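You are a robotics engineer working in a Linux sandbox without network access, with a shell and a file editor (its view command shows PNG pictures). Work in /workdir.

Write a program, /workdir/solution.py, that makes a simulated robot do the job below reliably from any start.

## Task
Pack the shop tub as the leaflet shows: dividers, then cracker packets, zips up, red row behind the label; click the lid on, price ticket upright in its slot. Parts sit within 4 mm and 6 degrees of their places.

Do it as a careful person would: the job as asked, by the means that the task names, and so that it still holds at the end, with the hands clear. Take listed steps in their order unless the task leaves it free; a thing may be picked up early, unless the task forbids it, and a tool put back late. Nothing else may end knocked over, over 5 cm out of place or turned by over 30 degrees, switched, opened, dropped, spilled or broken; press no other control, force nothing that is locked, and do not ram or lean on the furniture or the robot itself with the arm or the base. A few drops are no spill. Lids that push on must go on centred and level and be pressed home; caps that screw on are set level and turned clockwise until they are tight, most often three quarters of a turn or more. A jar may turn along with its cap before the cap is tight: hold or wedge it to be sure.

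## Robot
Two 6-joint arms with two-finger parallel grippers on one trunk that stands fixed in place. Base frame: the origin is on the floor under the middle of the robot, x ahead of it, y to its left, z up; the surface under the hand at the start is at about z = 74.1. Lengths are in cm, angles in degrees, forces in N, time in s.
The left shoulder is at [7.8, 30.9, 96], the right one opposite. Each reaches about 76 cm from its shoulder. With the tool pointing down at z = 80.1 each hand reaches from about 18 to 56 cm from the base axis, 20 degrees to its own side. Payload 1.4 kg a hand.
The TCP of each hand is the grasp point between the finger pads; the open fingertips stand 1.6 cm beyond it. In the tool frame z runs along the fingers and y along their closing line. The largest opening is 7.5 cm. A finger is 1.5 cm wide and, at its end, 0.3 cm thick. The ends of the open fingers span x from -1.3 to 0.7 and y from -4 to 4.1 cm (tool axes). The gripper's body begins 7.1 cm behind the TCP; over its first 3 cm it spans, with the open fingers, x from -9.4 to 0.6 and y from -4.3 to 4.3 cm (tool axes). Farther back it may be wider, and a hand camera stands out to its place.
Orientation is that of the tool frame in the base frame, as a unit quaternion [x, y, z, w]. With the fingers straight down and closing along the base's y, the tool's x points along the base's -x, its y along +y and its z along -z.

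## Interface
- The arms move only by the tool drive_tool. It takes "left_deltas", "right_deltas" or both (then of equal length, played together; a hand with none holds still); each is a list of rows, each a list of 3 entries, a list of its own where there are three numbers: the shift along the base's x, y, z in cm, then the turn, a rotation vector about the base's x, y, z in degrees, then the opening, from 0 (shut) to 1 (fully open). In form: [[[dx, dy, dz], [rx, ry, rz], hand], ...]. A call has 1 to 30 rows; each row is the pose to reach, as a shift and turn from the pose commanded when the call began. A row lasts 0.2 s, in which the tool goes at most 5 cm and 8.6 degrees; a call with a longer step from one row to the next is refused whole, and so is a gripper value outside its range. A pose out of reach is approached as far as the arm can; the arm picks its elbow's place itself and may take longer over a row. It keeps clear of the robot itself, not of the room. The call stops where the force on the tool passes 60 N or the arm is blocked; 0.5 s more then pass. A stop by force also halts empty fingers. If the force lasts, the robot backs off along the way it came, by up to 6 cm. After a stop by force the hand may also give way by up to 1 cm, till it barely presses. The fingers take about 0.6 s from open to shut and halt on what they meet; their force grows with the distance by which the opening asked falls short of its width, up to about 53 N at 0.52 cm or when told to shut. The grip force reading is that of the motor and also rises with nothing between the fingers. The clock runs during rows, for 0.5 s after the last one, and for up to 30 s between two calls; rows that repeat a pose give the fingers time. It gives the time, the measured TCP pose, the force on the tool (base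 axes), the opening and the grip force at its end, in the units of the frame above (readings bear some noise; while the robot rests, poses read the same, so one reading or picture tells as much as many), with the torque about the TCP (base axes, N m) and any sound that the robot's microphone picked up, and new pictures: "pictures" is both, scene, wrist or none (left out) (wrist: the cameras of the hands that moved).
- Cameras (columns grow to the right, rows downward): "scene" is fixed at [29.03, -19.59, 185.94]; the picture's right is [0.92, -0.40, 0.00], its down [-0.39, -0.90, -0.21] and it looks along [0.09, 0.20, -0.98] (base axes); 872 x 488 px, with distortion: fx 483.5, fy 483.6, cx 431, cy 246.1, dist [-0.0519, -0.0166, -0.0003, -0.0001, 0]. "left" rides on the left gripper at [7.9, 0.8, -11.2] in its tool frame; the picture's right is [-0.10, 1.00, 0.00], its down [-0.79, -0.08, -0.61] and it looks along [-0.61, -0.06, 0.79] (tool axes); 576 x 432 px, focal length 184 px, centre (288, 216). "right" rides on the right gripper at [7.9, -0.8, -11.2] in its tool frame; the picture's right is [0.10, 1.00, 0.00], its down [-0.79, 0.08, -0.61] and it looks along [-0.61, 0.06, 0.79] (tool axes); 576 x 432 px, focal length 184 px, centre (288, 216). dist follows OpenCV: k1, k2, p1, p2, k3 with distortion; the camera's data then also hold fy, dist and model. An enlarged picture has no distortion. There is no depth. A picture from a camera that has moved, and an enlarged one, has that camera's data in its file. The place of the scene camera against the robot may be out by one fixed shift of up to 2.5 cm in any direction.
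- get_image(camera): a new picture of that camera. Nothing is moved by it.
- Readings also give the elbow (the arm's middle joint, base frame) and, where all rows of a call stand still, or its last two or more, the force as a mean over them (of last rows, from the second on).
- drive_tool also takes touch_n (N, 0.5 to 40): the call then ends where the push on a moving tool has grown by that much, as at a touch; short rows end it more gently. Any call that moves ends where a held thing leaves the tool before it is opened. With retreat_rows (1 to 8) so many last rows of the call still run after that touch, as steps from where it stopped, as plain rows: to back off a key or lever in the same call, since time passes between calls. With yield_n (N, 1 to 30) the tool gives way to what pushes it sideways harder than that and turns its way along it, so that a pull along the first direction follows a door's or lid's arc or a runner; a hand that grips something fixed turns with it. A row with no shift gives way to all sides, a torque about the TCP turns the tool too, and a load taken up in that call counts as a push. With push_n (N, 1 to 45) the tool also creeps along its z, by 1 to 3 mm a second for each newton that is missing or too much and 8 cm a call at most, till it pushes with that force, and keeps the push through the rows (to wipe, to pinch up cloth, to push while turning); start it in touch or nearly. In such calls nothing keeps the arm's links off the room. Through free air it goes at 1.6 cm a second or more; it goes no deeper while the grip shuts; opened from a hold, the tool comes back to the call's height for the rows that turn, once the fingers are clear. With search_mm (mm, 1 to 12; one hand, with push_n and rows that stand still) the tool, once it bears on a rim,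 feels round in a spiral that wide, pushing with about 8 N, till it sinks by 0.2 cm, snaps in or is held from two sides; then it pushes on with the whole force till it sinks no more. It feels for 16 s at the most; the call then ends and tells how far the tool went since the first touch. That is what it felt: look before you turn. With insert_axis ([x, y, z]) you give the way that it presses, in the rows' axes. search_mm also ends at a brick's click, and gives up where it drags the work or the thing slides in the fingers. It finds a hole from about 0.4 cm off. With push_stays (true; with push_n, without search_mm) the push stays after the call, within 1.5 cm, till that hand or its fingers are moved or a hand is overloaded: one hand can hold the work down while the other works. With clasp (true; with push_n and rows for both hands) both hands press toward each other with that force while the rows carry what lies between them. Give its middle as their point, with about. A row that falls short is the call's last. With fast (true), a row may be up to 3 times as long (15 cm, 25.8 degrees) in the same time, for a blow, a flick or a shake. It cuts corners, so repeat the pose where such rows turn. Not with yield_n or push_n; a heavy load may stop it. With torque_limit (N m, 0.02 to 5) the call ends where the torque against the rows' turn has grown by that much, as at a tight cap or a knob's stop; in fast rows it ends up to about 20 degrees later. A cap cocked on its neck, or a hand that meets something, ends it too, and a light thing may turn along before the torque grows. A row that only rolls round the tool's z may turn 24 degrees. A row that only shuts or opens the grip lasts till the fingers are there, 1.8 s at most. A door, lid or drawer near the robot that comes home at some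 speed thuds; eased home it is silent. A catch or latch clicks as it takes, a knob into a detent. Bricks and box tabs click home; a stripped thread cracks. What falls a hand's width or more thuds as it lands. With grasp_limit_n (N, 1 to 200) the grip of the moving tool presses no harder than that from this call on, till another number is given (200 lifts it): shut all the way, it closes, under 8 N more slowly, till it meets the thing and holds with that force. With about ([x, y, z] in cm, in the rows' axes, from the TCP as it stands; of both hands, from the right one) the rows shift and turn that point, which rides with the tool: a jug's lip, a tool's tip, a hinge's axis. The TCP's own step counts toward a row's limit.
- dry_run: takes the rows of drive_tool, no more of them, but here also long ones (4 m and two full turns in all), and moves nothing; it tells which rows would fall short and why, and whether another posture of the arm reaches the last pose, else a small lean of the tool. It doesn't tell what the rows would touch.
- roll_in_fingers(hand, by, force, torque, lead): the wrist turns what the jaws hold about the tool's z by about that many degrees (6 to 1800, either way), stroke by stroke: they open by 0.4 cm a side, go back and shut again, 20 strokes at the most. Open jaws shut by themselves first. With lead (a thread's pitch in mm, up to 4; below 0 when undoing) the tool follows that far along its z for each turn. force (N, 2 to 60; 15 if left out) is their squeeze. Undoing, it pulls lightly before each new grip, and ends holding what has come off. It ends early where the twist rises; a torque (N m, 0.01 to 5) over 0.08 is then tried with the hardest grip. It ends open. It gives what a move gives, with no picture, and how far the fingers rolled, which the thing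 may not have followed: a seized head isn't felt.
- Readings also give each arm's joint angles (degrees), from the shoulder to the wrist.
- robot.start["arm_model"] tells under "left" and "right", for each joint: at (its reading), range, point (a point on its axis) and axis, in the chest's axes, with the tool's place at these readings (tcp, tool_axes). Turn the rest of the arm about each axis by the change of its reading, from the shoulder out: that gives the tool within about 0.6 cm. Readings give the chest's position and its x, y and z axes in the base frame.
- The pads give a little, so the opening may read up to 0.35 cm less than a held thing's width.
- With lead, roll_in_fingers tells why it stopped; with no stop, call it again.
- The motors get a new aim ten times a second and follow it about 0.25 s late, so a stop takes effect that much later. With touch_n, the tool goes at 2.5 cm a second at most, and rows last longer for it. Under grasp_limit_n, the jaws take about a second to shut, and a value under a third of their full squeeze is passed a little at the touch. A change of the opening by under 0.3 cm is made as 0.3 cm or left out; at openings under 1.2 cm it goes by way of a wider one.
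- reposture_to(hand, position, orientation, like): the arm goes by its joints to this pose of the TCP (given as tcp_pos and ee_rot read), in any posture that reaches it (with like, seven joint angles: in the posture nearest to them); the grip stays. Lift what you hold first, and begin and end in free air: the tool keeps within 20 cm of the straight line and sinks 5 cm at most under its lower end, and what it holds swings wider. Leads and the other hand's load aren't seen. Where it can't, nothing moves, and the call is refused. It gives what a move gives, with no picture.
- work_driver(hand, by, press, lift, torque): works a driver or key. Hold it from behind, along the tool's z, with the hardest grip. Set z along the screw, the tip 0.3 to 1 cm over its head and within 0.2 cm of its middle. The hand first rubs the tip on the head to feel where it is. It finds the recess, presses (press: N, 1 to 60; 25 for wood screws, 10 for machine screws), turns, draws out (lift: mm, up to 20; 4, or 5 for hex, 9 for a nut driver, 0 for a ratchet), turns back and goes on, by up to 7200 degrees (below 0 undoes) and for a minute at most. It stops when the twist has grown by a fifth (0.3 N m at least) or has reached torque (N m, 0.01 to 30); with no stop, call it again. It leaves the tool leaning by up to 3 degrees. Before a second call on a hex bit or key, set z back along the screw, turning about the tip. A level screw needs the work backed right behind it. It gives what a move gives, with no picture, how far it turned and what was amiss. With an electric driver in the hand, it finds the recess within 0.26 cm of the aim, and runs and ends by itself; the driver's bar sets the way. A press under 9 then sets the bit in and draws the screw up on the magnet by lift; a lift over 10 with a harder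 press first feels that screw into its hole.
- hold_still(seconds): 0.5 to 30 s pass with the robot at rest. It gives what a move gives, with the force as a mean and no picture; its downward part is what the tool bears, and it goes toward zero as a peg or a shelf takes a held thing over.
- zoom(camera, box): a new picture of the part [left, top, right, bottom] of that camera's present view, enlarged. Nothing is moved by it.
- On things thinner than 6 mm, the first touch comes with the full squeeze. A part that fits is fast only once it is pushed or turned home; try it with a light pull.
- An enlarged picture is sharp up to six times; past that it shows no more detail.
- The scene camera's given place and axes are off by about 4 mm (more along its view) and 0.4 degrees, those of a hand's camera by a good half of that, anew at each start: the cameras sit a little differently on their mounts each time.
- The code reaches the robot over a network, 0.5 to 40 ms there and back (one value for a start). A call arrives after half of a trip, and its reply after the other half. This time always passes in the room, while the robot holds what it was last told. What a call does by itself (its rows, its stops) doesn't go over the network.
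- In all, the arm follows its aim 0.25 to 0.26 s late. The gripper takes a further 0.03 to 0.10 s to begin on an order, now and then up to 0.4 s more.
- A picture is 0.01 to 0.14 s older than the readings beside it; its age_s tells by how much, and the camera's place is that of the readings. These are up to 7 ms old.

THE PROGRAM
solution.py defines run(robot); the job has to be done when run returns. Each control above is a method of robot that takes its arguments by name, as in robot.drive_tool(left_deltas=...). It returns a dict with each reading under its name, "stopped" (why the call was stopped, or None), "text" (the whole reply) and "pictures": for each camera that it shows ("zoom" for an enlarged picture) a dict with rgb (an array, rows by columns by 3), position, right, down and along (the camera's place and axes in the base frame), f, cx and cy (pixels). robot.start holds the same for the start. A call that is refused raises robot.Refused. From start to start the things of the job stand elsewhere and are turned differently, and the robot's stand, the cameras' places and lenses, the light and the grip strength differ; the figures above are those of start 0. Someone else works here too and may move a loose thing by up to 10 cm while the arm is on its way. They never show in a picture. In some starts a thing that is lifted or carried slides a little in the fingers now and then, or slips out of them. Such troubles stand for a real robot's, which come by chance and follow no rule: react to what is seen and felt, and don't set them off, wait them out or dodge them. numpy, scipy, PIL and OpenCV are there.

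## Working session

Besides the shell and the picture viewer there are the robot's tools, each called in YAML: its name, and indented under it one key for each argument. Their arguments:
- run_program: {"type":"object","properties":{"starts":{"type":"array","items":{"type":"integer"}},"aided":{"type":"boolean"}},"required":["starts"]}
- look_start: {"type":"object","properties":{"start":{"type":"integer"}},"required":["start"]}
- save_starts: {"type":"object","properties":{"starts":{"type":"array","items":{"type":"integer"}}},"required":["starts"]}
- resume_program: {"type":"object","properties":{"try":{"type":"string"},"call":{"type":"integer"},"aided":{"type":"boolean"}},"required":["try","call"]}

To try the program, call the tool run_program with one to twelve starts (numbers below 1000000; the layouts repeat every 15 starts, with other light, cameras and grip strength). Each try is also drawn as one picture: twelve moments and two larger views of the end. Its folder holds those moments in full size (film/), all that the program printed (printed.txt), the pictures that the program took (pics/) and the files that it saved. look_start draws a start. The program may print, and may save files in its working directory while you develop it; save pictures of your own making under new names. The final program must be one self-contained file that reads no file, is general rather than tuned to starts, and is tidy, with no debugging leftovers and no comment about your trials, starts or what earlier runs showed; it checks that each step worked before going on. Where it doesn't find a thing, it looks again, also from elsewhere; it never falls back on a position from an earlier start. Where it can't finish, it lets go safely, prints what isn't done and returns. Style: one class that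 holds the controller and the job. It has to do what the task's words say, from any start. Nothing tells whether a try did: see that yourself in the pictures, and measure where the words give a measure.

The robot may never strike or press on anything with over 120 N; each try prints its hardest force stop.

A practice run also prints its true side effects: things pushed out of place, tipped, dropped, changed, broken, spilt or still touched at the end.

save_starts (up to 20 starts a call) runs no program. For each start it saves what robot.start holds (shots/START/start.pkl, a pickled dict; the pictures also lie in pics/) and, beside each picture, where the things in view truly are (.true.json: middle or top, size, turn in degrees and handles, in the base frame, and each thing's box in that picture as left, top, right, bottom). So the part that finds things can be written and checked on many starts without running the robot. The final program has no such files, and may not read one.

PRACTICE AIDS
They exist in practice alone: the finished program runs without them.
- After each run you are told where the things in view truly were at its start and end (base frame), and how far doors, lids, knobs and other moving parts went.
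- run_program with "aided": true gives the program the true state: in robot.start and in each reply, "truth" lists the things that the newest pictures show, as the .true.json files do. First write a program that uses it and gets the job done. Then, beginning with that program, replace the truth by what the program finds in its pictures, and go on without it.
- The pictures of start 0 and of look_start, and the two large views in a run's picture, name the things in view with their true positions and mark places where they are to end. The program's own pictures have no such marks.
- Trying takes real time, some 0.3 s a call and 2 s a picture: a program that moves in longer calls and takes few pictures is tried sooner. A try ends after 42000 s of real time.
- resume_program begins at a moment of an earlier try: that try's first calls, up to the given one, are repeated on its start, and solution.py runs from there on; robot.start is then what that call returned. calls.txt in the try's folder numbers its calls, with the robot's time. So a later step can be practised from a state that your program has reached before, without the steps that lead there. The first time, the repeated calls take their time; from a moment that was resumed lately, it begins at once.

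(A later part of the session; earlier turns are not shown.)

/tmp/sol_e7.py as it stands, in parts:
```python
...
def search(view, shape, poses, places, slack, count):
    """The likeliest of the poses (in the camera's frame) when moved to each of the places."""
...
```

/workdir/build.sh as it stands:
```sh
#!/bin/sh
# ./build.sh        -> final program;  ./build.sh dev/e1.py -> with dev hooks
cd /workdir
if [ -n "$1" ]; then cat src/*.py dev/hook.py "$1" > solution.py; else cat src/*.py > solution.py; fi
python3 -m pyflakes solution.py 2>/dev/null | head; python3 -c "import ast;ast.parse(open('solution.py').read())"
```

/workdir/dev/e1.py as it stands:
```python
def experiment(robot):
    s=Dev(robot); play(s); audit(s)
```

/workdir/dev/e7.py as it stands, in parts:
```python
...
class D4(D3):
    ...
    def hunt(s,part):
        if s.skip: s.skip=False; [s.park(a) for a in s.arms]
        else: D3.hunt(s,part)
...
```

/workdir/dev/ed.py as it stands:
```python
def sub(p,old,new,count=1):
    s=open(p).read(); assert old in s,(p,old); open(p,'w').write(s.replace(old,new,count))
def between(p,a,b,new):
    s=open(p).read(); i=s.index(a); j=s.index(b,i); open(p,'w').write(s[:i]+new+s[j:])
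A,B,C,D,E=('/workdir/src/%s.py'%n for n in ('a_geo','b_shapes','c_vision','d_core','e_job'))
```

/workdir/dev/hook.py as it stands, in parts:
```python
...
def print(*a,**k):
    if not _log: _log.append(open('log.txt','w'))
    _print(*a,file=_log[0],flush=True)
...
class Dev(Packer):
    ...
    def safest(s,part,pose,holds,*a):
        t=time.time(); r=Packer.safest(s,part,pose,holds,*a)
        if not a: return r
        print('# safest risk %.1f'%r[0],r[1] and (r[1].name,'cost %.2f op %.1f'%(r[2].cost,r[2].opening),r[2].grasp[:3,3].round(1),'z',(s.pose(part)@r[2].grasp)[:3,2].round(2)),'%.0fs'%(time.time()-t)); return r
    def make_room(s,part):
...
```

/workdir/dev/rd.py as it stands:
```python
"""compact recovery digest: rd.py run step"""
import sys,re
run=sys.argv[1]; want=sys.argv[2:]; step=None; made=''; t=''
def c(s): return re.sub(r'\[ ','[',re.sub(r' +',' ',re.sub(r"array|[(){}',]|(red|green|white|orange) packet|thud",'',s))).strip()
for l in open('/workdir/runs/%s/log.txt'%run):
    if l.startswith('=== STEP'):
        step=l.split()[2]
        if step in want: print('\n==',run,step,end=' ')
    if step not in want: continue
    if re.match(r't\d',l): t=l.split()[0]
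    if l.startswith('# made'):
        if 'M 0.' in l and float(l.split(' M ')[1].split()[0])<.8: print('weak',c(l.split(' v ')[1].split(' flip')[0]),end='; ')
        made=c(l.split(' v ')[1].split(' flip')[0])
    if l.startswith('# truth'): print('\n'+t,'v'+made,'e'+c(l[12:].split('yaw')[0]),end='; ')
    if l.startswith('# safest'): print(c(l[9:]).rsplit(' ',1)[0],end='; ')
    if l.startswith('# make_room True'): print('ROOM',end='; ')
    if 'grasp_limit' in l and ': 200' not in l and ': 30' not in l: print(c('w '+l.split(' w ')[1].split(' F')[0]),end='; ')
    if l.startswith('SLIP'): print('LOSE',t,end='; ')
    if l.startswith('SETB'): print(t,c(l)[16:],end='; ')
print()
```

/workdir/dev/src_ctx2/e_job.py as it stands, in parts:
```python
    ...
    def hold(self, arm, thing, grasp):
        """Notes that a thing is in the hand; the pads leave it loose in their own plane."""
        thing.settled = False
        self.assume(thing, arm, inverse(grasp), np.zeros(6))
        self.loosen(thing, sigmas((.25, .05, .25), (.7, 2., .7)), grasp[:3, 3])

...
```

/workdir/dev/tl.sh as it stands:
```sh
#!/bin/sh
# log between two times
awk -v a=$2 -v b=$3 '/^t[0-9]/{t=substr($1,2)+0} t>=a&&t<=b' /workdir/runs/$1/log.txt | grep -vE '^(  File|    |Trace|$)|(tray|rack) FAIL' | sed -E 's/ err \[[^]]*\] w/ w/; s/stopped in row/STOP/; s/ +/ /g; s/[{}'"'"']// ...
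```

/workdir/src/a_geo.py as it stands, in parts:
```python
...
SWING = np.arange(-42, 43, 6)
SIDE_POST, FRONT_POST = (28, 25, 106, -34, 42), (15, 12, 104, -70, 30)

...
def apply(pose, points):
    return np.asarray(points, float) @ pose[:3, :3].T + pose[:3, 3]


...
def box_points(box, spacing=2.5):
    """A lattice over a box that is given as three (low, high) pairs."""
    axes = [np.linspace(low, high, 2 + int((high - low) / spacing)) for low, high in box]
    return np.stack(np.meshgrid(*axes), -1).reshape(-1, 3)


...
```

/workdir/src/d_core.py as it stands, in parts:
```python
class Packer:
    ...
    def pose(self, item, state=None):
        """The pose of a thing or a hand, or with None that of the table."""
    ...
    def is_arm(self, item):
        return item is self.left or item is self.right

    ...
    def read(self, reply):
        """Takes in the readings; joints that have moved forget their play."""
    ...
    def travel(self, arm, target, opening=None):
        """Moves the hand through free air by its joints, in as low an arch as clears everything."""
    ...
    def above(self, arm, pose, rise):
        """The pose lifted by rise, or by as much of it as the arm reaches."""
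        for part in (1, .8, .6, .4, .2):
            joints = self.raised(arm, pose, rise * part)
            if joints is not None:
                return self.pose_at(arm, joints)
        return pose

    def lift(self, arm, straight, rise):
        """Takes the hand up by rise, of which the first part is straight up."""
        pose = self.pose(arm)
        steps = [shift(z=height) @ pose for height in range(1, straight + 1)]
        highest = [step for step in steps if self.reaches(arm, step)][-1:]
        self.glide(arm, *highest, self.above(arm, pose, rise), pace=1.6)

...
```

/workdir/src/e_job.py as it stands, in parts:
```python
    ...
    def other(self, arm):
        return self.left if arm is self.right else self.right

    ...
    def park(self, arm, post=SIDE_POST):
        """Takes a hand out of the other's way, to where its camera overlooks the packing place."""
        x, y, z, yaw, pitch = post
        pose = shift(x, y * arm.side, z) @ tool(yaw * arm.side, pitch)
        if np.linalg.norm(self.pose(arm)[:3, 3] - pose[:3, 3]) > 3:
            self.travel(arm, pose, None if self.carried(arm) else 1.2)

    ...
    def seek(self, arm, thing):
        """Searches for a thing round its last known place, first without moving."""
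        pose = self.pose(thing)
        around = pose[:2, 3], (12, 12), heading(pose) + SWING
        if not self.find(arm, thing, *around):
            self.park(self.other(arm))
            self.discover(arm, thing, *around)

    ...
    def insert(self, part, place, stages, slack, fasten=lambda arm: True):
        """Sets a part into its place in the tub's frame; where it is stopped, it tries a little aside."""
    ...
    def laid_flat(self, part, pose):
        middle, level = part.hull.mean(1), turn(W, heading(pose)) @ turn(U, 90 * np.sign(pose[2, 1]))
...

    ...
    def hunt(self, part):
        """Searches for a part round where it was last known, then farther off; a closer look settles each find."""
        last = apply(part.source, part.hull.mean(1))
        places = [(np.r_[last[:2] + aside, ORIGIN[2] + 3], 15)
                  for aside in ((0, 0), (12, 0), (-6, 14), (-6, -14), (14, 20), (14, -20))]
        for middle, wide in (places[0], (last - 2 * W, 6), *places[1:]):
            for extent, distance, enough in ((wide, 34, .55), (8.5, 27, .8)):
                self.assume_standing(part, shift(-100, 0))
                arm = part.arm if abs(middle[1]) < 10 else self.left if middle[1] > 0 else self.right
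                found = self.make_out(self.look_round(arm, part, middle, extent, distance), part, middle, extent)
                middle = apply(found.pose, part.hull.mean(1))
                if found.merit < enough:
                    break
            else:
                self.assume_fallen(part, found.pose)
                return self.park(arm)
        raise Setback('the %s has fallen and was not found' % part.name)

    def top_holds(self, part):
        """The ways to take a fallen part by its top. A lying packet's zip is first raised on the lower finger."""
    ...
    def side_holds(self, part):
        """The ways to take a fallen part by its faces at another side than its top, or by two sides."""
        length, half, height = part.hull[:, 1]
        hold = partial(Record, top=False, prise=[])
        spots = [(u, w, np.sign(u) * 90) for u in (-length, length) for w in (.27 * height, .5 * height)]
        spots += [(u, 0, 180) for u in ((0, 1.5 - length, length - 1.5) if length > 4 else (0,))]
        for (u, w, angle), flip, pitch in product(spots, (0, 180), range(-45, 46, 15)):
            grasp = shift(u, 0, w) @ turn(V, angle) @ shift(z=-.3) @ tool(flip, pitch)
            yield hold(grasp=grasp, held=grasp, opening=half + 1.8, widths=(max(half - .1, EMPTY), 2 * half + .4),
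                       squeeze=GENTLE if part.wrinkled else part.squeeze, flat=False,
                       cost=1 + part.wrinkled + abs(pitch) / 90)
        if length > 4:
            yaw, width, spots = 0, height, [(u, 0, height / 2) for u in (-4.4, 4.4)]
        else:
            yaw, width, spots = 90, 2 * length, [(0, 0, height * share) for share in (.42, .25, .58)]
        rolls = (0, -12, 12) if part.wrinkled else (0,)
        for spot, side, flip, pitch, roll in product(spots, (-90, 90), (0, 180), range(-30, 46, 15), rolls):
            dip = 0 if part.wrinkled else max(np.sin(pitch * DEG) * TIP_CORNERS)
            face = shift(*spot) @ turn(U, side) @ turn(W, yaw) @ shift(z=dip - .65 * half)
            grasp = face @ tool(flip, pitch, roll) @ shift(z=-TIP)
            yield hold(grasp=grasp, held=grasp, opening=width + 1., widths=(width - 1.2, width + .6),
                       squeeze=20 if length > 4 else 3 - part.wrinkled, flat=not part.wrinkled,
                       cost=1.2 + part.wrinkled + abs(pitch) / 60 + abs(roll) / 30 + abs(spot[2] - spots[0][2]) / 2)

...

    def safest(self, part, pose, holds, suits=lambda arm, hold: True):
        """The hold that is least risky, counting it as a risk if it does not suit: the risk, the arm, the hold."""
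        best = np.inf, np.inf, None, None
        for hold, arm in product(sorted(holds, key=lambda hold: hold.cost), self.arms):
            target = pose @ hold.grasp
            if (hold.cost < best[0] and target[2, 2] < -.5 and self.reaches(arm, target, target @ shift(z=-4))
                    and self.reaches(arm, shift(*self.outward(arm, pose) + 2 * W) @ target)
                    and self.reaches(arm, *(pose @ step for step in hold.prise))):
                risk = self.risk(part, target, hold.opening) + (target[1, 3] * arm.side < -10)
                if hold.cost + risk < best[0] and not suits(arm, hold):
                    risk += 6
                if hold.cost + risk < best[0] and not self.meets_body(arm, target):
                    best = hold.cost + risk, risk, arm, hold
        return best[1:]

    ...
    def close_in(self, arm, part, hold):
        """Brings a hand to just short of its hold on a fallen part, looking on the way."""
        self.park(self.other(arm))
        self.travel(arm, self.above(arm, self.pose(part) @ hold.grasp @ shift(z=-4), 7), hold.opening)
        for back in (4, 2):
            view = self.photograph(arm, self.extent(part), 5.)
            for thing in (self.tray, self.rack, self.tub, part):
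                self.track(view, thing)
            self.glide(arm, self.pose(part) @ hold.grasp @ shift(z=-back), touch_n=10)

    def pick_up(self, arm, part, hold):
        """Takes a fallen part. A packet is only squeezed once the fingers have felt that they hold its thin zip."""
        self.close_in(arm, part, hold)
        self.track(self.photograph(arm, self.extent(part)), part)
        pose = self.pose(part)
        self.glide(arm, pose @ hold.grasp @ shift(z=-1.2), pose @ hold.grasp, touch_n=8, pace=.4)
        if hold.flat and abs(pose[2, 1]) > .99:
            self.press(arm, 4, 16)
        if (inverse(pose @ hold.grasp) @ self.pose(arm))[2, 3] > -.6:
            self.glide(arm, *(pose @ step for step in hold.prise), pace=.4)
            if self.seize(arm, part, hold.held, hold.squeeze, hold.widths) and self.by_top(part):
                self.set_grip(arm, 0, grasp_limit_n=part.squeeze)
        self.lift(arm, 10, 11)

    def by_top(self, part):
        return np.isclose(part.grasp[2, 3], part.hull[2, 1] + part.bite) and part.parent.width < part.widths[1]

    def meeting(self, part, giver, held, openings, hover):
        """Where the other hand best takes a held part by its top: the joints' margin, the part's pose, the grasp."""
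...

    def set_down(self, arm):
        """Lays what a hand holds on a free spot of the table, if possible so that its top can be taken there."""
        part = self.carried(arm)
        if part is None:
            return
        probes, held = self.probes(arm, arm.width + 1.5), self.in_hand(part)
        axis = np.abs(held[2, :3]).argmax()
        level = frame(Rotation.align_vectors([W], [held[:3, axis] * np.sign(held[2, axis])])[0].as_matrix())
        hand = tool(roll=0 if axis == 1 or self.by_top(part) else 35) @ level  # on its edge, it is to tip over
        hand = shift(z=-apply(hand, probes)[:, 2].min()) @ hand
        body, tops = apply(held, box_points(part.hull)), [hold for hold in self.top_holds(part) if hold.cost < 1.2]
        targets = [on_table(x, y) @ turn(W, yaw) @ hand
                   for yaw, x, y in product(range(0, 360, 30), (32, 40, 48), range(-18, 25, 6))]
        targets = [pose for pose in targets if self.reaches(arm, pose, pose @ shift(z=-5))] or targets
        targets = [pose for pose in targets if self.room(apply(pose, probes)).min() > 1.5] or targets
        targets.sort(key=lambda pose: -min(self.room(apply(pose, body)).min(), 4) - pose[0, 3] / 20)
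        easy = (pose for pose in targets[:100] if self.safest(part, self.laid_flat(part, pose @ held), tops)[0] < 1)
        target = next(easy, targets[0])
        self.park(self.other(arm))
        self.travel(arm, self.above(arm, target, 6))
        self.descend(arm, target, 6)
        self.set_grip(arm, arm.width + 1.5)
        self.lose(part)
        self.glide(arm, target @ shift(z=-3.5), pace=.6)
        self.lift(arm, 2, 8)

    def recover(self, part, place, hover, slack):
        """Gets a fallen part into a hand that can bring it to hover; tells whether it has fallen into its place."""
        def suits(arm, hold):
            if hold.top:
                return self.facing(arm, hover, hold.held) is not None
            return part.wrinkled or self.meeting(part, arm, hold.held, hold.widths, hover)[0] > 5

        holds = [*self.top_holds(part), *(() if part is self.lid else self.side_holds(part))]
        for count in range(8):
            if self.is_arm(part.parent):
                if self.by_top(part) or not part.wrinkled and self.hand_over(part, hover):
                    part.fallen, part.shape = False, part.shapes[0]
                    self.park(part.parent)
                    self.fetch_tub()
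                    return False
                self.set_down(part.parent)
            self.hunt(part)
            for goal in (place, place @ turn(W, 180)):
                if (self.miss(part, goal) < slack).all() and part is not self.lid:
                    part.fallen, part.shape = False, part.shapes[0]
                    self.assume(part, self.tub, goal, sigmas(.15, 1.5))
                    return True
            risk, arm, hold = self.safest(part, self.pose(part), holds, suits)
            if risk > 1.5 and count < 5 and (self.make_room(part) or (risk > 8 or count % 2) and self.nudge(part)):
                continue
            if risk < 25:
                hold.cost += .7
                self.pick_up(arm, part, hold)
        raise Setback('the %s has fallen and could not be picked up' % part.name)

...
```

```bash
cd /workdir && sh dev/tl.sh 138_start183 1093 1125 | head -40; grep "SAVED hunted" runs/138_start183/log.txt runs/138_start182/log.txt | cut -d' ' -f2,4 | tr '\n' ';'
```

```text
t1103.5 r [34.69 13.76 90.88] w 6.33 g 0.1 F [1.3 1.8 0.3] 
 v167 r JOLT tub ok sc 1.00 n 35 sur 3.0 d [-0.2 -0.22 0.23 -0.08 0.9 0.84]
 v167 r track short divider ok sc 1.00 n 63 sur 3.7 d [-0.47 0.03 0.22 -0.2 0.7 -0.08]
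#TEXT right hand out of reach, approached as far as the arm can: row 1 (row 1: the arm would meet the other arm; short by 2.4 cm a
t1105.8 r [34.98 13.63 90.3 ] w 6.33 g 0.1 F [-1.2 -1.8 -0.6] touch_n: 10 
 v168 r track tub ok sc 0.99 n 36 sur 0.3 d [0.01 -0.02 -0.01 -0.04 0.06 -0. ]
 v168 r track short divider ok sc 1.00 n 63 sur 1.6 d [-0.05 -0.04 0.03 -0.03 0.04 -0.03]
#TEXT right hand out of reach, approached as far as the arm can: row 1 (row 1: the arm would meet the other arm; short by 2.4 cm a
t1106.9 r [35. 13.64 90.36] w 6.33 g 0.0 F [-0.1 -1.2 -0.1] touch_n: 10 
 v169 r track short divider ok sc 1.00 n 63 sur 0.1 d [-0.01 0. 0. 0.01 0.01 0. ]
#TEXT right hand out of reach, approached as far as the arm can: row 2 (row 2: the arm would meet the other arm; short by 0.6 cm a
#TEXT right hand out of reach, approached as far as the arm can: row 1 (row 1: the arm would meet the other arm; short by 3.8 cm a
#TEXT right hand out of reach, approached as far as the arm can: row 1 (row 1: the arm would meet the other arm; short by 3.8 cm a
t1109.3 r [35. 13.65 90.34] w 6.33 g 0.0 F [0.4 0. 0.4] touch_n: 8 
#TEXT right hand out of reach, approached as far as the arm can: row 2 (row 2: the arm would meet the robots body; short by 0.0 cm
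t1110.2 r [35.01 13.73 90. ] w 6.33 g 0.0 F [0.8 0.8 0.1] push_n: 4 
#TEXT right hand out of reach, approached as far as the arm can: row 4 (row 4: the arm would meet the other arm; short by 1.3 cm a
t1111.6 r [34.97 13.57 94.04] w 6.33 g 0.1 F [0. 0.7 0.1] 
t1117.4 r [28.05 -25. 106.09] w 1.22 g 0.0 F [-1.3 -1.2 1.6] 
t1122.7 l [29.89 21.67 98.3 ] w 7.48 g 0.0 F [0.7 1.7 0.2] 
t1123.4 l [29.89 21.67 98.3 ] w 7.48 g 0.1 F [-0.4 0.6 0.3] 
 v170 l track rack ok sc 0.96 n 297 sur 0.5 d [0.11 0.12 -0.02 0.02 -0.05 -0.28]
 v170 l track tub ok sc 0.90 n 56 sur 1.7 d [-0.21 -0.04 -0.06 0.01 0.11 -0.25]
hunted129 269.0;hunted188 405.5;hunted247 539.6;hunted309 677.5;hunted369 801.3;hunted430 935.7;hunted497 1090.6;hunted562 1237.4;hunted138 299.3;hunted269 550.4;hunted335 700.1;hunted400 849.8;hunted466 1011.3;hunted534 1175.0;
```

```bash
cd /workdir && cat > /tmp/p.py <<'E'
import sys; sys.path.insert(0,'dev')
from ed import *
sub(A,"SIDE_POST, FRONT_POST = (28, 25, 106, -34, 42), (15, 12, 104, -70, 30)","SIDE_POST, FRONT_POST, FAR_POST = (28, 25, 106, -34, 42), (15, 12, 104, -70, 30), (28, 47, 106, 20, 30)")
sub(E," + (target[1, 3] * arm.side < -10)","")
sub(E,"                return self.park(arm)\n","                return self.park(arm, FAR_POST)\n")
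sub(E,'''        self.park(self.other(arm))
        for yaw, pitch, roll in''','''        self.park(self.other(arm), FAR_POST)
        for yaw, pitch, roll in''')
sub(E,'''        self.park(self.other(arm))
        self.travel(arm, self.above(arm, self.pose(part) @ hold''','''        self.travel(arm, self.above(arm, self.pose(part) @ hold''')
sub(E,'''        self.lift(arm, 10, 11)

''','''        self.lift(arm, 10, 11)
        self.park(arm)

''')
sub(E,'''    def set_down(self, arm):
        """Lays what a hand holds on a free spot of the table, if possible so that its top can be taken there."""
''','''    def set_down(self, arm, handy=lambda pose: True):
        """Lays what a hand holds on a free spot of the table, if possible so that it lies handy there."""
''')
sub(E,'''        body, tops = apply(held, box_points(part.hull)), [hold for hold in self.top_holds(part) if hold.cost < 1.2]
''','''        body = apply(held, box_points(part.hull))
''')
between(E,"        easy = (pose for","        self.travel(arm, self.above(arm, target, 6))",'''        target = next((pose for pose in targets if handy(self.laid_flat(part, pose @ held))), targets[0])
        self.park(self.other(arm), FAR_POST)
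''')
sub(E,"def safest(self, part, pose, holds, suits=lambda arm, hold: True):","def safest(self, part, pose, holds, suits):")
between(E,'''            return part.wrinkled or self.meeting(''',"        for count in range(8):",'''            if not part.wrinkled and (arm.name, id(hold)) not in passable:
                passable[arm.name, id(hold)] = self.meeting(part, arm, hold.held, hold.widths, hover)[0] > 5
            return part.wrinkled or passable[arm.name, id(hold)]

        def handy(pose):
            final = [hold for hold in holds if (hold.cost < 1.2 if part.wrinkled else hold.flat)]
            return self.safest(part, pose, final, suits)[0] < 1

        holds, passable = [*self.top_holds(part), *(() if part is self.lid else self.side_holds(part))], {}
''')
sub(E,"                self.set_down(part.parent)\n","                self.set_down(part.parent, handy)\n")
sub('dev/hook.py',"        if not a: return r\n","        if not np.allclose(pose,s.pose(part)): return r\n")
sub('dev/e7.py',"s.park(a) for","s.park(a,FAR_POST) for")
E
python3 /tmp/p.py && python3 dev/lint.py | tail -2; ./build.sh dev/e7.py; grep -n "def recover" -A45 src/e_job.py
```

```text
undefined {'pace', 'wait', 'exact', 'trouble'}
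2007 lines
770:    def recover(self, part, place, hover, slack):
771-        """Gets a fallen part into a hand that can bring it to hover; tells whether it has fallen into its place."""
772-        def suits(arm, hold):
773-            if hold.top:
774-                return self.facing(arm, hover, hold.held) is not None
775-            if not part.wrinkled and (arm.name, id(hold)) not in passable:
776-                passable[arm.name, id(hold)] = self.meeting(part, arm, hold.held, hold.widths, hover)[0] > 5
777-            return part.wrinkled or passable[arm.name, id(hold)]
778-
779-        def handy(pose):
780-            final = [hold for hold in holds if (hold.cost < 1.2 if part.wrinkled else hold.flat)]
781-            return self.safest(part, pose, final, suits)[0] < 1
782-
783-        holds, passable = [*self.top_holds(part), *(() if part is self.lid else self.side_holds(part))], {}
784-        for count in range(8):
785-            if self.is_arm(part.parent):
786-                if self.by_top(part) or not part.wrinkled and self.hand_over(part, hover):
787-                    part.fallen, part.shape = False, part.shapes[0]
788-                    self.park(part.parent)
789-                    self.fetch_tub()
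790-                    return False
791-                self.set_down(part.parent, handy)
792-            self.hunt(part)
793-            for goal in (place, place @ turn(W, 180)):
794-                if (self.miss(part, goal) < slack).all() and part is not self.lid:
795-                    part.fallen, part.shape = False, part.shapes[0]
796-                    self.assume(part, self.tub, goal, sigmas(.15, 1.5))
797-                    return True
798-            risk, arm, hold = self.safest(part, self.pose(part), holds, suits)
799-            if risk > 1.5 and count < 5 and (self.make_room(part) or (risk > 8 or count % 2) and self.nudge(part)):
800-                continue
801-            if risk < 25:
802-                hold.cost += .7
803-                self.pick_up(arm, part, hold)
804-        raise Setback('the %s has fallen and could not be picked up' % part.name)
805-
806-    # ------------------------------------------------------------ the job
807-
808-    def set_divider(self, plate, place):
809-        stages = [stage(TUB.height + .5, (.12, .2, .4), (2, 1.2, 1.5)),
810-                  stage(PLATE.height + .7, (.1, .1, .4), (2, 1, 1)), stage(.6, (.3, .25, .4), (3, 2, 2))]
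811-        self.insert(plate, place, stages, sigmas((.35, .35, .3), (5, 2.5, 3)))
812-
813-    def set_packet(self, colour, number, place):
814-        packet = [packet for packet in self.packets if packet.name.startswith(colour)][number]
815-        if packet.parent is self.tray and self.least_roll(packet, shift(.5) @ self.pose(packet)) > packet.rolls:
```

resume_program:
  try: "138_start183"
  call: 129
  aided: true

```text
start 183: the program ran to its end; ended at 1447 s after 514 calls; force stops 0; side effects: none; picture: runs/139_start183/film.png
truly, at the start (base frame, cm): shop tub middle [57.9, 5.0, 78.4], turned -95.0 degrees; red cracker packet middle [50.2, -17.9, 78.4], turned -96.0 degrees; red cracker packet middle [60.8, -12.0, 78.4], turned -96.0 degrees; red cracker packet middle [44.5, -24.4, 78.4], turned -96.0 degrees; orange cracker packet middle [46.0, -10.4, 78.4], turned -96.0 degrees; orange cracker packet middle [59.3, -26.0, 78.4], turned -96.0 degrees; orange cracker packet middle [55.1, -18.5, 78.4], turned -96.0 degrees; green cracker packet middle [55.9, -11.5, 78.4], turned -96.0 degrees; green cracker packet middle [45.3, -17.4, 78.4], turned -96.0 degrees; green cracker packet middle [54.4, -25.5, 78.4], turned -96.0 degrees; white cracker packet middle [60.1, -19.0, 78.4], turned -96.0 degrees; white cracker packet middle [51.0, -10.9, 78.4], turned -96.0 degrees; white cracker packet middle [49.5, -24.9, 78.4], turned -96.0 degrees; short divider middle [45.9, 32.4, 76.8], turned -118.0 degrees; short divider middle [48.2, 31.2, 76.8], turned -118.0 degrees; long divider middle [50.4, 30.0, 76.8], turned -118.0 degrees
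truly, at the end (base frame, cm): shop tub middle [34.5, -1.1, 78.4], turned -89.0 degrees; red cracker packet middle [50.2, -17.9, 78.4], turned -96.0 degrees; red cracker packet middle [60.8, -12.0, 78.4], turned -96.0 degrees; red cracker packet middle [44.5, -24.4, 78.4], turned -96.0 degrees; orange cracker packet middle [46.0, -10.4, 78.4], turned -96.0 degrees; orange cracker packet middle [59.3, -26.0, 78.4], turned -96.0 degrees; orange cracker packet middle [55.1, -18.5, 78.4], turned -96.0 degrees; green cracker packet middle [55.9, -11.5, 78.4], turned -96.0 degrees; green cracker packet middle [45.3, -17.4, 78.4], turned -96.0 degrees; green cracker packet middle [54.4, -25.5, 78.4], turned -96.0 degrees; white cracker packet middle [60.1, -19.0, 78.4], turned -96.0 degrees; white cracker packet middle [51.0, -10.9, 78.4], turned -96.0 degrees; white cracker packet middle [49.5, -24.9, 78.4], turned -96.0 degrees; short divider middle [34.6, -4.3, 76.6], turned -179.0 degrees; short divider middle [34.5, 2.0, 76.6], turned 1.0 degrees; long divider middle [50.4, 30.0, 76.8], turned -118.0 degrees
resume (np.float64(0.0), '138_start183', 'hunted129')

AUDIT pac12 31.29 y7 t0; div3 32.79 y29 t0;
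real 1249 s
```

resume_program:
  try: "138_start182"
  call: 269
  aided: true

```text
start 182: the program ran to its end; ended at 824 s after 134 calls; force stops 0; side effects: none; picture: runs/140_start182/film.png
truly, at the start (base frame, cm): shop tub middle [53.9, -7.1, 79.5], turned -110.0 degrees; red cracker packet middle [47.9, -34.3, 79.5], turned -65.0 degrees; red cracker packet middle [53.6, -24.0, 79.5], turned -65.0 degrees; red cracker packet middle [46.5, -42.4, 79.5], turned -65.0 degrees; orange cracker packet middle [40.7, -30.2, 79.5], turned -65.0 degrees; orange cracker packet middle [59.4, -36.3, 79.5], turned -65.0 degrees; orange cracker packet middle [52.2, -32.2, 79.5], turned -65.0 degrees; green cracker packet middle [49.3, -26.1, 79.5], turned -65.0 degrees; green cracker packet middle [43.6, -36.3, 79.5], turned -65.0 degrees; green cracker packet middle [55.1, -38.3, 79.5], turned -65.0 degrees; white cracker packet middle [56.5, -30.2, 79.5], turned -65.0 degrees; white cracker packet middle [45.0, -28.1, 79.5], turned -65.0 degrees; white cracker packet middle [50.8, -40.4, 79.5], turned -65.0 degrees; short divider middle [48.8, 22.9, 78.0], turned -97.0 degrees; short divider middle [51.2, 22.6, 78.0], turned -97.0 degrees; long divider middle [53.7, 22.3, 78.0], turned -97.0 degrees
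truly, at the end (base frame, cm): shop tub middle [37.8, -1.5, 79.5], turned -91.0 degrees; red cracker packet middle [47.9, -34.3, 79.5], turned -65.0 degrees; red cracker packet middle [53.6, -24.0, 79.5], turned -65.0 degrees; red cracker packet middle [46.5, -42.4, 79.5], turned -65.0 degrees; orange cracker packet middle [40.7, -30.2, 79.5], turned -65.0 degrees; orange cracker packet middle [59.4, -36.3, 79.5], turned -65.0 degrees; orange cracker packet middle [52.2, -32.2, 79.5], turned -65.0 degrees; green cracker packet middle [49.3, -26.1, 79.5], turned -65.0 degrees; green cracker packet middle [43.6, -36.3, 79.5], turned -65.0 degrees; green cracker packet middle [55.1, -38.3, 79.5], turned -65.0 degrees; white cracker packet middle [56.5, -30.2, 79.5], turned -65.0 degrees; white cracker packet middle [45.0, -28.1, 79.5], turned -65.0 degrees; white cracker packet middle [50.8, -40.4, 79.5], turned -65.0 degrees; short divider middle [37.7, -4.5, 77.8], turned -1.0 degrees; short divider middle [37.8, 1.6, 77.8], turned -1.0 degrees; long divider middle [40.6, -1.5, 77.8], turned -91.0 degrees
resume (np.float64(0.0), '138_start182', 'hunted269')

AUDIT pac12 37.69 y26 t0; div3 0.18 y0 t0;
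real 295 s
```

```bash
cd /workdir && python3 - <<'E'
import sys; sys.path.insert(0,'dev')
from ed import *
sub(E,"                    self.park(part.parent)\n","")
E
python3 dev/rd.py 139_start183 3 | cut -c1-250; grep -c TEXT runs/139_start183/log.txt; grep -E "^(t[0-9]|#TEXT|SLIP)" runs/139_start183/log.txt | sed -E 's/ err \[[^]]*\] w/ w/; s/ +/ /g' | head -32 | cut -c1-150
```

```text
== 139_start183 3 risk 6.0 left cost 1.20 op 6.3 [4.4 -1.5 2.6] z [0. 0. -1.]; w 5.37 g 16.5; LOSE t294.0; 
t410.6 v75 [50.8 10.3 74.1] yaw -170 tilt 90 M 1.13 e[-0.1 -0. 0. ]; risk 6.0 left cost 1.20 op 6.3 [4.4 -1.5 2.6] z [0. -0. -1.]; w 5.36 g 16.9; LOSE t437.6; 
t567.8 v94 [39. 20.3 74.1] yaw 148 tilt 90 M 1.13 e[0. 0.3 0. ]; risk 0.0 left cost 1.95 op 6.3 [5.5 -1.6 2.6] z [0.6 -0.37 -0.71]; w 0.0 g 44.0; 
t729.5 v113 [39. 20.3 74.1] yaw 148 tilt 90 M 1.13 e[0.1 0.2 0. ]; risk 0.0 left cost 2.65 op 6.3 [5.5 -1.6 2.6] z [0.6 -0.37 -0.71]; w 0.0 g 0.1; 
t882.7 v132 [39. 20.3 74.1] yaw 148 tilt 90 M 1.13 e[0.1 0.1 0. ]; risk 0.0 left cost 3.35 op 6.3 [5.5 -1.6 2.6] z [0.6 -0.37 -0.71]; w 0.0 g 0.1; 
t1039.9 v151 [39. 20.3 74.1] yaw 148 tilt 90 M 1.13 e[0.1 0.3 0. ]; risk 0.0 left cost 4.05 op 6.3 [5.5 -1.6 2.6] z [0.6 -0.37 -0.71]; w 0.0 g 0.0; 
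t1193.8 v170 [39.1 20.3 74.1] yaw 148 tilt 90 M 1.13 e[0.2 0.2 0. ]; risk 0.0 left cost 4.75 op 6.3 [5.5 -1.6 2.6] z [0.6 -0.38 -0.71]; w 0.01 g 0.0; 
t1346.6 v189 [39.1 20.2 74.1] yaw 148 tilt 90 M 1.13 e[0.1 0. 0. ]; risk 2.3 left cost 1.45 op 6.3 [-4.8 -1.8 2.6] z [-0.22 0.14 -0.97]; w 5.37 g 16.1; 
0
t272.3 l [ 27.99 46.71 105.94] w 1.23 g 0.0 F [0.7 0.6 0.6] 
t275.2 r [ 28.07 -47.03 105.94] w 1.22 g 0.1 F [-0.2 0.6 -0.4] 
t280.8 l [47.2 9.62 86.68] w 6.33 g 0.1 F [-1.8 1.4 -0.4] 
t285.1 l [46.98 9.48 79.78] w 6.33 g 0.1 F [-0.4 0.4 0.7] {'touch_n': 10} 
t287.0 l [47.08 9.53 77.51] w 6.33 g 0.0 F [ 0.7 0.2 -0.3] {'touch_n': 10} 
t288.6 l [47.32 9.48 75.73] w 6.33 g 0.0 F [-0.6 0. 0.4] {'touch_n': 8} 
t292.3 l [47.32 9.51 75.42] w 6.33 g 0.1 F [ 0.2 -0.8 4. ] {'push_n': 4} 
t294.0 l [47.25 9.5 75.39] w 5.37 g 16.5 F [-2. 0.1 3.5] {'grasp_limit_n': 20} 
SLIP at step 3 short divider t 295.8 [ 50.95 13.07 82.94 -168.28]
t298.7 l [45.3 14.21 98.17] w 7.5 g 0.0 F [ 2. -0.8 0.1] 
t299.4 l [45.29 14.2 98.15] w 7.5 g 0.1 F [0.2 0.1 0.2] 
t302.0 l [42.19 15.49 98.09] w 7.5 g 0.1 F [ 1.6 -1. 0.2] 
t305.8 l [ 44.1 15.39 105.53] w 7.5 g 0.0 F [ 0.9 -0.8 0.7] 
t306.5 l [ 44.1 15.4 105.52] w 7.5 g 0.0 F [-0.9 0.2 -0.4] 
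t308.9 l [ 40.71 16.7 105.52] w 7.5 g 0.1 F [ 1.5 -0.5 0.1] 
t311.7 l [45.19 12.39 98.46] w 7.5 g 0.0 F [ 0.8 -1.3 -0.9] 
t312.4 l [45.18 12.38 98.45] w 7.5 g 0.0 F [-0.7 0.6 -0.2] 
t314.6 l [42.09 13.79 98.41] w 7.5 g 0.0 F [ 0.5 -0.1 0.4] 
t319.9 l [45.82 9.3 98.76] w 7.5 g 0.1 F [-0.7 0.3 -1.2] 
t320.6 l [45.82 9.3 98.77] w 7.5 g 0.1 F [-1.2 0.8 -1.1] 
t322.6 l [42.68 10.95 98.6 ] w 7.5 g 0.0 F [ 1.6 -0.9 0.6] 
t357.5 l [44.15 15.11 90.3 ] w 7.5 g 0.1 F [ 2.1 -0.1 0. ] 
t358.2 l [44.14 15.11 90.28] w 7.5 g 0.1 F [ 1.2 -0.2 0.1] 
t359.8 l [40.97 16.33 90.39] w 7.5 g 0.0 F [ 1.5 -0.2 -0.3] 
t365.2 l [48.68 12.98 95.42] w 7.5 g 0.1 F [-1.2 0.9 -0.9] 
t365.9 l [48.68 12.97 95.43] w 7.5 g 0.1 F [-1.7 0.4 -1.1] 
t367.9 l [45.31 14.24 95.33] w 7.5 g 0.1 F [ 1.9 -1.5 0.6] 
t370.8 l [46.04 11.62 90.29] w 7.5 g 0.2 F [ 0.8 -0.5 0.2] 
t371.5 l [46.01 11.63 90.25] w 7.5 g 0.1 F [ 1.4 -0.1 -0.6] 
t373.5 l [42.86 13.09 90.2 ] w 7.5 g 0.1 F [1. 0.1 0.2] 
t377.8 l [43.24 9.57 90.68] w 7.5 g 0.0 F [-1. 0.1 -0.3] 
t378.6 l [43.24 9.57 90.68] w 7.5 g 0.0 F [-0.3 1.5 0.9] 
```

```bash
cd /workdir && python3 - <<'E'
import glob,re,collections
c=collections.defaultdict(list)
for f in sorted(glob.glob('runs/*/log.txt')):
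    L=open(f).read().split('\n')
    for i,l in enumerate(L):
        if l.startswith('# safest') and ('op 6.3' in l or 'op 6.7' in l or 'op 6.8' in l or 'op 6.9' in l):
            g=[abs(float(x)) for x in re.search(r'array\(\[([^]]*)\]',l).group(1).split(',')]
            w='-'
            for m in L[i+1:i+40]:
                if m.startswith(('# made','# safest','# make_room True')): break
                if 'grasp_limit' in m: w=re.search(r' w (\S+)',m).group(1); break
            if w!='-': c[(re.search(r'op \S+',l).group(0)[:6],g[0],g[1])].append(w)
for k,v in sorted(c.items()): print(k,' '.join(v))
E
```

```text
('op 6.3', 4.0, 1.7) 5.36
('op 6.3', 4.0, 1.8) 5.16
('op 6.3', 4.4, 1.5) 5.17 5.17 5.16 5.36 5.37 0.28 5.37 5.36 5.18
('op 6.3', 4.8, 1.8) 5.16 1.68 5.13 5.37 5.16
('op 6.3', 5.5, 1.6) 5.17 0.0 0.0 0.0 0.0 0.01
```

```bash
cd /workdir && cat > /tmp/p.py <<'E'
import sys; sys.path.insert(0,'dev')
from ed import *
sub(E,'''        rolls = (0, -12, 12) if part.wrinkled else (0,)
        for spot, side, flip, pitch, roll in product(spots, (-90, 90), (0, 180), range(-30, 46, 15), rolls):
''','''        leans = (range(-30, 46, 15), (0, -12, 12)) if part.wrinkled else ((-15, 0, 15), (0,))
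        for spot, side, flip, pitch, roll in product(spots, (-90, 90), (0, 180), *leans):
''')
sub(E,'''        def handy(pose):
            final = [hold for hold in holds if (hold.cost < 1.2 if part.wrinkled else hold.flat)]
            return self.safest(part, pose, final, suits)[0] < 1

''','')
sub(E,'''        for count in range(8):
            if self.is_arm(part.parent):
''','''        sure = [hold for hold in holds if hold.cost < (1.5 if hold.flat else 1.2)]
        for count in range(8):
            if self.is_arm(part.parent):
''')
sub(E,"self.set_down(part.parent, handy)","self.set_down(part.parent, lambda pose: self.safest(part, pose, sure, suits)[0] < 1)")
E
python3 /tmp/p.py && python3 dev/lint.py | tail -2; for r in runs/13[89]_* runs/140_*; do rm -rf $r/pics $r/v[0-9]* $r/o[0-9]* $r/hunt[0-9]*; done; ./build.sh dev/e5.py
```

```text
undefined {'pace', 'exact', 'trouble', 'wait'}
2003 lines
```

run_program:
  starts: [188,189,190,191,192,194]
  aided: true

```text
start 188: the program ran to its end; ended at 2452 s after 1220 calls; force stops 0; side effects: none; picture: runs/141_start188/film.png
truly, at the start (base frame, cm): shop tub middle [53.6, -8.3, 78.6], turned -115.0 degrees; red cracker packet middle [47.3, -33.0, 78.6], turned -92.0 degrees; red cracker packet middle [57.4, -26.5, 78.6], turned -92.0 degrees; red cracker packet middle [42.2, -39.7, 78.6], turned -92.0 degrees; orange cracker packet middle [42.8, -25.9, 78.6], turned -92.0 degrees; orange cracker packet middle [56.8, -40.3, 78.6], turned -92.0 degrees; orange cracker packet middle [52.2, -33.2, 78.6], turned -92.0 degrees; green cracker packet middle [52.5, -26.3, 78.6], turned -92.0 degrees; green cracker packet middle [42.5, -32.8, 78.6], turned -92.0 degrees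; green cracker packet middle [51.9, -40.1, 78.6], turned -92.0 degrees; white cracker packet middle [57.1, -33.4, 78.6], turned -92.0 degrees; white cracker packet middle [47.6, -26.1, 78.6], turned -92.0 degrees; white cracker packet middle [47.0, -39.9, 78.6], turned -92.0 degrees; short divider middle [55.2, 31.1, 77.0], turned -123.0 degrees; short divider middle [57.3, 29.7, 77.0], turned -123.0 degrees; long divider middle [59.4, 28.3, 77.0], turned -123.0 degrees
truly, at the end (base frame, cm): shop tub middle [37.4, -0.6, 78.6], turned -90.0 degrees; red cracker packet middle [33.0, -0.8, 78.4], turned -90.0 degrees; red cracker packet middle [33.1, 5.5, 78.4], turned -90.0 degrees; red cracker packet middle [33.0, -6.9, 78.4], turned -90.0 degrees; orange cracker packet middle [35.8, -6.9, 78.4], turned 90.0 degrees; orange cracker packet middle [36.0, 5.4, 78.4], turned 90.0 degrees; green cracker packet middle [38.9, -6.7, 78.4], turned 91.0 degrees; green cracker packet middle [38.8, 5.5, 78.4], turned -90.0 degrees; white cracker packet middle [41.8, 5.5, 78.4], turned -90.0 degrees; white cracker packet middle [41.9, -7.0, 78.4], turned -90.0 degrees; short divider middle [37.4, -3.8, 76.8], turned 180.0 degrees; short divider middle [37.4, 2.5, 76.8], turned 180.0 degrees; long divider middle [40.3, -0.7, 76.8], turned 90.0 degrees; long divider middle [37.4, -0.7, 76.8], turned 90.0 degrees; long divider middle [34.5, -0.6, 76.8], turned 90.0 degrees; price ticket middle [37.4, -0.7, 87.0], turned 90.0 degrees
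10:209s 13:528s 16:150s 20:239s 21:668s
AUDIT pac9 0.27 y1 t0; div5 0.16 y0 t0; tic1 0.18 y0 t180; lid1 0.15 y0 t0;
real 3294 s

start 189: the program ran to its end; ended at 3087 s after 1561 calls; force stops 0; side effects: none; picture: runs/141_start189/film.png
truly, at the start (base frame, cm): shop tub middle [57.0, -10.2, 78.5], turned -76.0 degrees; red cracker packet middle [47.0, -38.2, 78.5], turned -68.0 degrees; red cracker packet middle [53.6, -28.0, 78.5], turned -68.0 degrees; red cracker packet middle [45.0, -46.7, 78.5], turned -68.0 degrees; orange cracker packet middle [39.7, -33.5, 78.5], turned -68.0 degrees; orange cracker packet middle [58.9, -41.1, 78.5], turned -68.0 degrees; orange cracker packet middle [51.6, -36.4, 78.5], turned -68.0 degrees; green cracker packet middle [49.0, -29.8, 78.5], turned -68.0 degrees; green cracker packet middle [42.4, -40.1, 78.5], turned -68.0 degrees; green cracker packet middle [54.2, -43.0, 78.5], turned -68.0 degrees; white cracker packet middle [56.2, -34.5, 78.5], turned -68.0 degrees; white cracker packet middle [44.3, -31.7, 78.5], turned -68.0 degrees; white cracker packet middle [49.6, -44.8, 78.5], turned -68.0 degrees; short divider middle [50.4, 17.6, 76.8], turned -126.0 degrees; short divider middle [52.5, 16.1, 76.8], turned -126.0 degrees; long divider middle [54.6, 14.6, 76.8], turned -126.0 degrees
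truly, at the end (base frame, cm): shop tub middle [36.3, -1.4, 78.5], turned -90.0 degrees; red cracker packet middle [31.9, -1.5, 78.3], turned 90.0 degrees; red cracker packet middle [31.9, 4.9, 78.3], turned -89.0 degrees; red cracker packet middle [31.8, -7.9, 78.3], turned 91.0 degrees; orange cracker packet middle [34.8, -7.7, 78.3], turned -89.0 degrees; orange cracker packet middle [34.8, 5.0, 78.3], turned 91.0 degrees; green cracker packet middle [37.8, -7.7, 78.3], turned 91.0 degrees; green cracker packet middle [37.7, 5.0, 78.3], turned 91.0 degrees; white cracker packet middle [40.7, 5.1, 78.3], turned 90.0 degrees; white cracker packet middle [40.9, -7.7, 78.3], turned 91.0 degrees; short divider middle [36.3, -4.6, 76.6], turned 0.0 degrees; short divider middle [36.3, 1.7, 76.6], turned 0.0 degrees; long divider middle [39.3, -1.4, 76.6], turned -90.0 degrees; long divider middle [36.3, -1.5, 76.6], turned 90.0 degrees; long divider middle [33.3, -1.4, 76.6], turned 90.0 degrees; price ticket middle [36.3, -1.3, 87.1], turned -90.0 degrees
10:1158s 12:185s 15:213s 20:273s 21:551s
AUDIT pac9 0.18 y1 t0; div5 0.10 y0 t0; tic1 0.14 y0 t0; lid1 0.16 y0 t0;
real 3977 s

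start 190: the program ran to its end; ended at 2021 s after 1073 calls; force stops 0; side effects: none; picture: runs/141_start190/film.png
truly, at the start (base frame, cm): shop tub middle [55.3, -2.6, 79.5], turned -88.0 degrees; red cracker packet middle [49.8, -26.5, 79.5], turned -92.0 degrees; red cracker packet middle [59.4, -20.2, 79.5], turned -92.0 degrees; red cracker packet middle [44.9, -33.0, 79.5], turned -92.0 degrees; orange cracker packet middle [45.4, -19.7, 79.5], turned -92.0 degrees; orange cracker packet middle [58.9, -33.5, 79.5], turned -92.0 degrees; orange cracker packet middle [54.5, -26.7, 79.5], turned -92.0 degrees; green cracker packet middle [54.7, -20.1, 79.5], turned -92.0 degrees; green cracker packet middle [45.2, -26.4, 79.5], turned -92.0 degrees; green cracker packet middle [54.3, -33.3, 79.5], turned -92.0 degrees; white cracker packet middle [59.2, -26.8, 79.5], turned -92.0 degrees; white cracker packet middle [50.1, -19.9, 79.5], turned -92.0 degrees; white cracker packet middle [49.6, -33.1, 79.5], turned -92.0 degrees; short divider middle [45.1, 32.4, 77.9], turned -76.0 degrees; short divider middle [47.5, 33.0, 77.9], turned -76.0 degrees; long divider middle [49.8, 33.5, 77.9], turned -76.0 degrees
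truly, at the end (base frame, cm): shop tub middle [38.9, -1.2, 79.5], turned -94.0 degrees; red cracker packet middle [34.7, -0.7, 79.3], turned -94.0 degrees; red cracker packet middle [35.1, 5.0, 79.3], turned -94.0 degrees; red cracker packet middle [34.2, -6.7, 79.3], turned -94.0 degrees; orange cracker packet middle [37.0, -7.0, 79.3], turned -94.0 degrees; orange cracker packet middle [37.9, 4.8, 79.3], turned -94.0 degrees; green cracker packet middle [39.8, -7.3, 79.3], turned -94.0 degrees; green cracker packet middle [40.8, 4.6, 79.3], turned -94.0 degrees; white cracker packet middle [43.4, 4.5, 79.3], turned -94.0 degrees; white cracker packet middle [42.7, -7.6, 79.3], turned -94.0 degrees; short divider middle [38.7, -4.1, 77.8], turned -4.0 degrees; short divider middle [39.0, 1.9, 77.8], turned -4.0 degrees; long divider middle [41.6, -1.3, 77.8], turned -94.0 degrees; long divider middle [38.8, -1.1, 77.8], turned -94.0 degrees; long divider middle [36.0, -0.9, 77.8], turned -93.0 degrees; price ticket middle [38.8, -1.2, 87.5], turned 86.0 degrees
8:480s 14:199s 17:206s 20:275s 21:242s
AUDIT pac9 0.22 y0 t0; div5 0.23 y1 t0; tic1 0.23 y0 t0; lid1 0.22 y0 t0;
real 2846 s

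start 191: the program ran to its end; ended at 2518 s after 1218 calls; force stops 0; side effects: none; picture: runs/141_start191/film.png
truly, at the start (base frame, cm): shop tub middle [54.2, 1.6, 77.8], turned -74.0 degrees; red cracker packet middle [50.9, -23.7, 77.8], turned -105.0 degrees; red cracker packet middle [61.6, -19.6, 77.8], turned -105.0 degrees; red cracker packet middle [44.8, -28.9, 77.8], turned -105.0 degrees; orange cracker packet middle [48.1, -16.1, 77.8], turned -105.0 degrees; orange cracker packet middle [58.3, -32.4, 77.8], turned -105.0 degrees; orange cracker packet middle [55.4, -24.9, 77.8], turned -105.0 degrees; green cracker packet middle [57.1, -18.5, 77.8], turned -105.0 degrees; green cracker packet middle [46.4, -22.5, 77.8], turned -105.0 degrees; green cracker packet middle [53.8, -31.3, 77.8], turned -105.0 degrees; white cracker packet middle [60.0, -26.0, 77.8], turned -105.0 degrees; white cracker packet middle [52.6, -17.3, 77.8], turned -105.0 degrees; white cracker packet middle [49.3, -30.1, 77.8], turned -105.0 degrees; short divider middle [36.8, 26.3, 76.3], turned -71.0 degrees; short divider middle [39.1, 27.0, 76.3], turned -71.0 degrees; long divider middle [41.4, 27.8, 76.3], turned -71.0 degrees
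truly, at the end (base frame, cm): shop tub middle [34.5, 0.5, 77.8], turned -87.0 degrees; red cracker packet middle [30.6, -5.6, 77.6], turned 93.0 degrees; orange cracker packet middle [33.5, -5.4, 77.6], turned -87.0 degrees; green cracker packet middle [36.3, -5.4, 77.6], turned -87.0 degrees; white cracker packet middle [39.2, -5.3, 77.6], turned -87.0 degrees; long divider middle [37.2, 0.6, 76.1], turned -87.0 degrees; long divider middle [34.5, 0.5, 76.1], turned -87.0 degrees; long divider middle [31.7, 0.3, 76.1], turned -87.0 degrees; price ticket middle [34.2, 0.4, 85.8], turned -87.0 degrees; shop tub lid middle [34.5, 0.5, 83.2], turned 93.0 degrees; bag rack middle [54.1, -24.5, 74.8], turned -105.0 degrees; filler leg middle [56.3, -48.5, 80.2], turned -87.0 degrees; filler leg middle [52.0, -48.7, 80.2], turned -87.0 degrees; filler leg middle [47.7, -48.9, 80.2], turned -87.0 degrees; red thumb nut middle [63.8, -43.8, 73.9], turned 93.0 degrees; peg board middle [52.0, -48.7, 74.5], turned -87.0 degrees
7:206s 12:195s 18:224s 20:189s 21:1122s FAIL
AUDIT pac4 0.23 y0 t0; div3 0.14 y0 t2; tic1 0.36 y0 t7; lid1 0.17 y0 t0;
real 3415 s

start 192: the program ran to its end; ended at 2317 s after 1112 calls; force stops 0; side effects: none; picture: runs/141_start192/film.png
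truly, at the start (base frame, cm): shop tub middle [52.6, 11.1, 79.6], turned -80.0 degrees; red cracker packet middle [53.4, -13.6, 79.6], turned -93.0 degrees; red cracker packet middle [63.2, -7.2, 79.6], turned -93.0 degrees; red cracker packet middle [48.3, -20.1, 79.6], turned -93.0 degrees; orange cracker packet middle [48.9, -6.6, 79.6], turned -93.0 degrees; orange cracker packet middle [62.6, -20.7, 79.6], turned -93.0 degrees; orange cracker packet middle [58.1, -13.8, 79.6], turned -93.0 degrees; green cracker packet middle [58.4, -7.0, 79.6], turned -93.0 degrees; green cracker packet middle [48.6, -13.3, 79.6], turned -93.0 degrees; green cracker packet middle [57.8, -20.5, 79.6], turned -93.0 degrees; white cracker packet middle [62.9, -14.0, 79.6], turned -93.0 degrees; white cracker packet middle [53.7, -6.8, 79.6], turned -93.0 degrees; white cracker packet middle [53.1, -20.3, 79.6], turned -93.0 degrees; short divider middle [38.2, 48.9, 78.1], turned -87.0 degrees; short divider middle [40.7, 49.1, 78.1], turned -87.0 degrees; long divider middle [43.2, 49.2, 78.1], turned -87.0 degrees
truly, at the end (base frame, cm): shop tub middle [33.7, -0.2, 79.6], turned -91.0 degrees; red cracker packet middle [29.4, -0.2, 79.4], turned -91.0 degrees; red cracker packet middle [29.5, 5.8, 79.4], turned -90.0 degrees; red cracker packet middle [29.5, -6.4, 79.4], turned 90.0 degrees; orange cracker packet middle [32.2, -6.1, 79.4], turned -91.0 degrees; orange cracker packet middle [32.3, 5.7, 79.4], turned 89.0 degrees; orange cracker packet middle [32.3, -0.2, 79.4], turned -90.0 degrees; green cracker packet middle [49.4, -14.5, 79.6], turned -81.0 degrees; green cracker packet middle [46.9, 17.9, 75.9], turned -90.0 degrees; green cracker packet middle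 [51.5, -27.8, 79.6], turned -81.0 degrees; white cracker packet middle [55.1, -20.4, 79.6], turned -81.0 degrees; white cracker packet middle [44.7, -15.2, 79.6], turned -81.0 degrees; white cracker packet middle [46.8, -28.5, 79.6], turned -81.0 degrees; short divider middle [33.7, -3.3, 77.9], turned 179.0 degrees; short divider middle [33.8, 2.8, 77.9], turned 179.0 degrees; long divider middle [36.6, -0.3, 77.9], turned 89.0 degrees
7:209s 13:1200s FAIL
AUDIT pac12 27.59 y10 t90; div3 0.19 y0 t0;
real 3101 s

start 194: the program ran to its end; ended at 1626 s after 909 calls; force stops 0; side effects: none; picture: runs/141_start194/film.png
truly, at the start (base frame, cm): shop tub middle [56.4, -9.2, 78.4], turned -86.0 degrees; red cracker packet middle [49.9, -40.4, 78.4], turned -99.0 degrees; red cracker packet middle [60.3, -35.2, 78.4], turned -99.0 degrees; red cracker packet middle [44.1, -46.3, 78.4], turned -99.0 degrees; orange cracker packet middle [46.3, -33.0, 78.4], turned -99.0 degrees; orange cracker packet middle [58.2, -48.6, 78.4], turned -99.0 degrees; orange cracker packet middle [54.6, -41.2, 78.4], turned -99.0 degrees; green cracker packet middle [55.6, -34.5, 78.4], turned -99.0 degrees; green cracker packet middle [45.2, -39.7, 78.4], turned -99.0 degrees; green cracker packet middle [53.5, -47.8, 78.4], turned -99.0 degrees; white cracker packet middle [59.3, -41.9, 78.4], turned -99.0 degrees; white cracker packet middle [51.0, -33.8, 78.4], turned -99.0 degrees; white cracker packet middle [48.8, -47.1, 78.4], turned -99.0 degrees; short divider middle [43.4, 23.3, 76.9], turned -79.0 degrees; short divider middle [45.8, 23.7, 76.9], turned -79.0 degrees; long divider middle [48.3, 24.2, 76.9], turned -79.0 degrees
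truly, at the end (base frame, cm): shop tub middle [38.3, -1.2, 78.4], turned -97.0 degrees; red cracker packet middle [34.3, -0.5, 78.3], turned -96.0 degrees; red cracker packet middle [34.5, 5.6, 78.3], turned -97.0 degrees; red cracker packet middle [33.7, -6.7, 78.3], turned -97.0 degrees; orange cracker packet middle [36.5, -6.9, 78.3], turned -96.0 degrees; orange cracker packet middle [37.3, 5.2, 78.3], turned 85.0 degrees; green cracker packet middle [39.4, -7.2, 78.3], turned -96.0 degrees; green cracker packet middle [40.3, 4.9, 78.3], turned -97.0 degrees; white cracker packet middle [43.1, 4.3, 78.3], turned 83.0 degrees; white cracker packet middle [42.1, -7.7, 78.3], turned -97.0 degrees; short divider middle [38.0, -4.2, 76.7], turned -7.0 degrees; short divider middle [38.6, 1.9, 76.7], turned -7.0 degrees; long divider middle [41.1, -1.5, 76.7], turned -96.0 degrees; long divider middle [38.3, -1.1, 76.7], turned -96.0 degrees; long divider middle [35.4, -0.8, 76.7], turned -96.0 degrees; price ticket middle [38.3, -1.2, 86.6], turned -97.0 degrees
10:186s 14:196s 16:191s 20:206s 21:220s
AUDIT pac9 0.50 y2 t11; div5 0.20 y1 t2; tic1 0.13 y0 t0; lid1 0.10 y0 t0;
real 2228 s
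```

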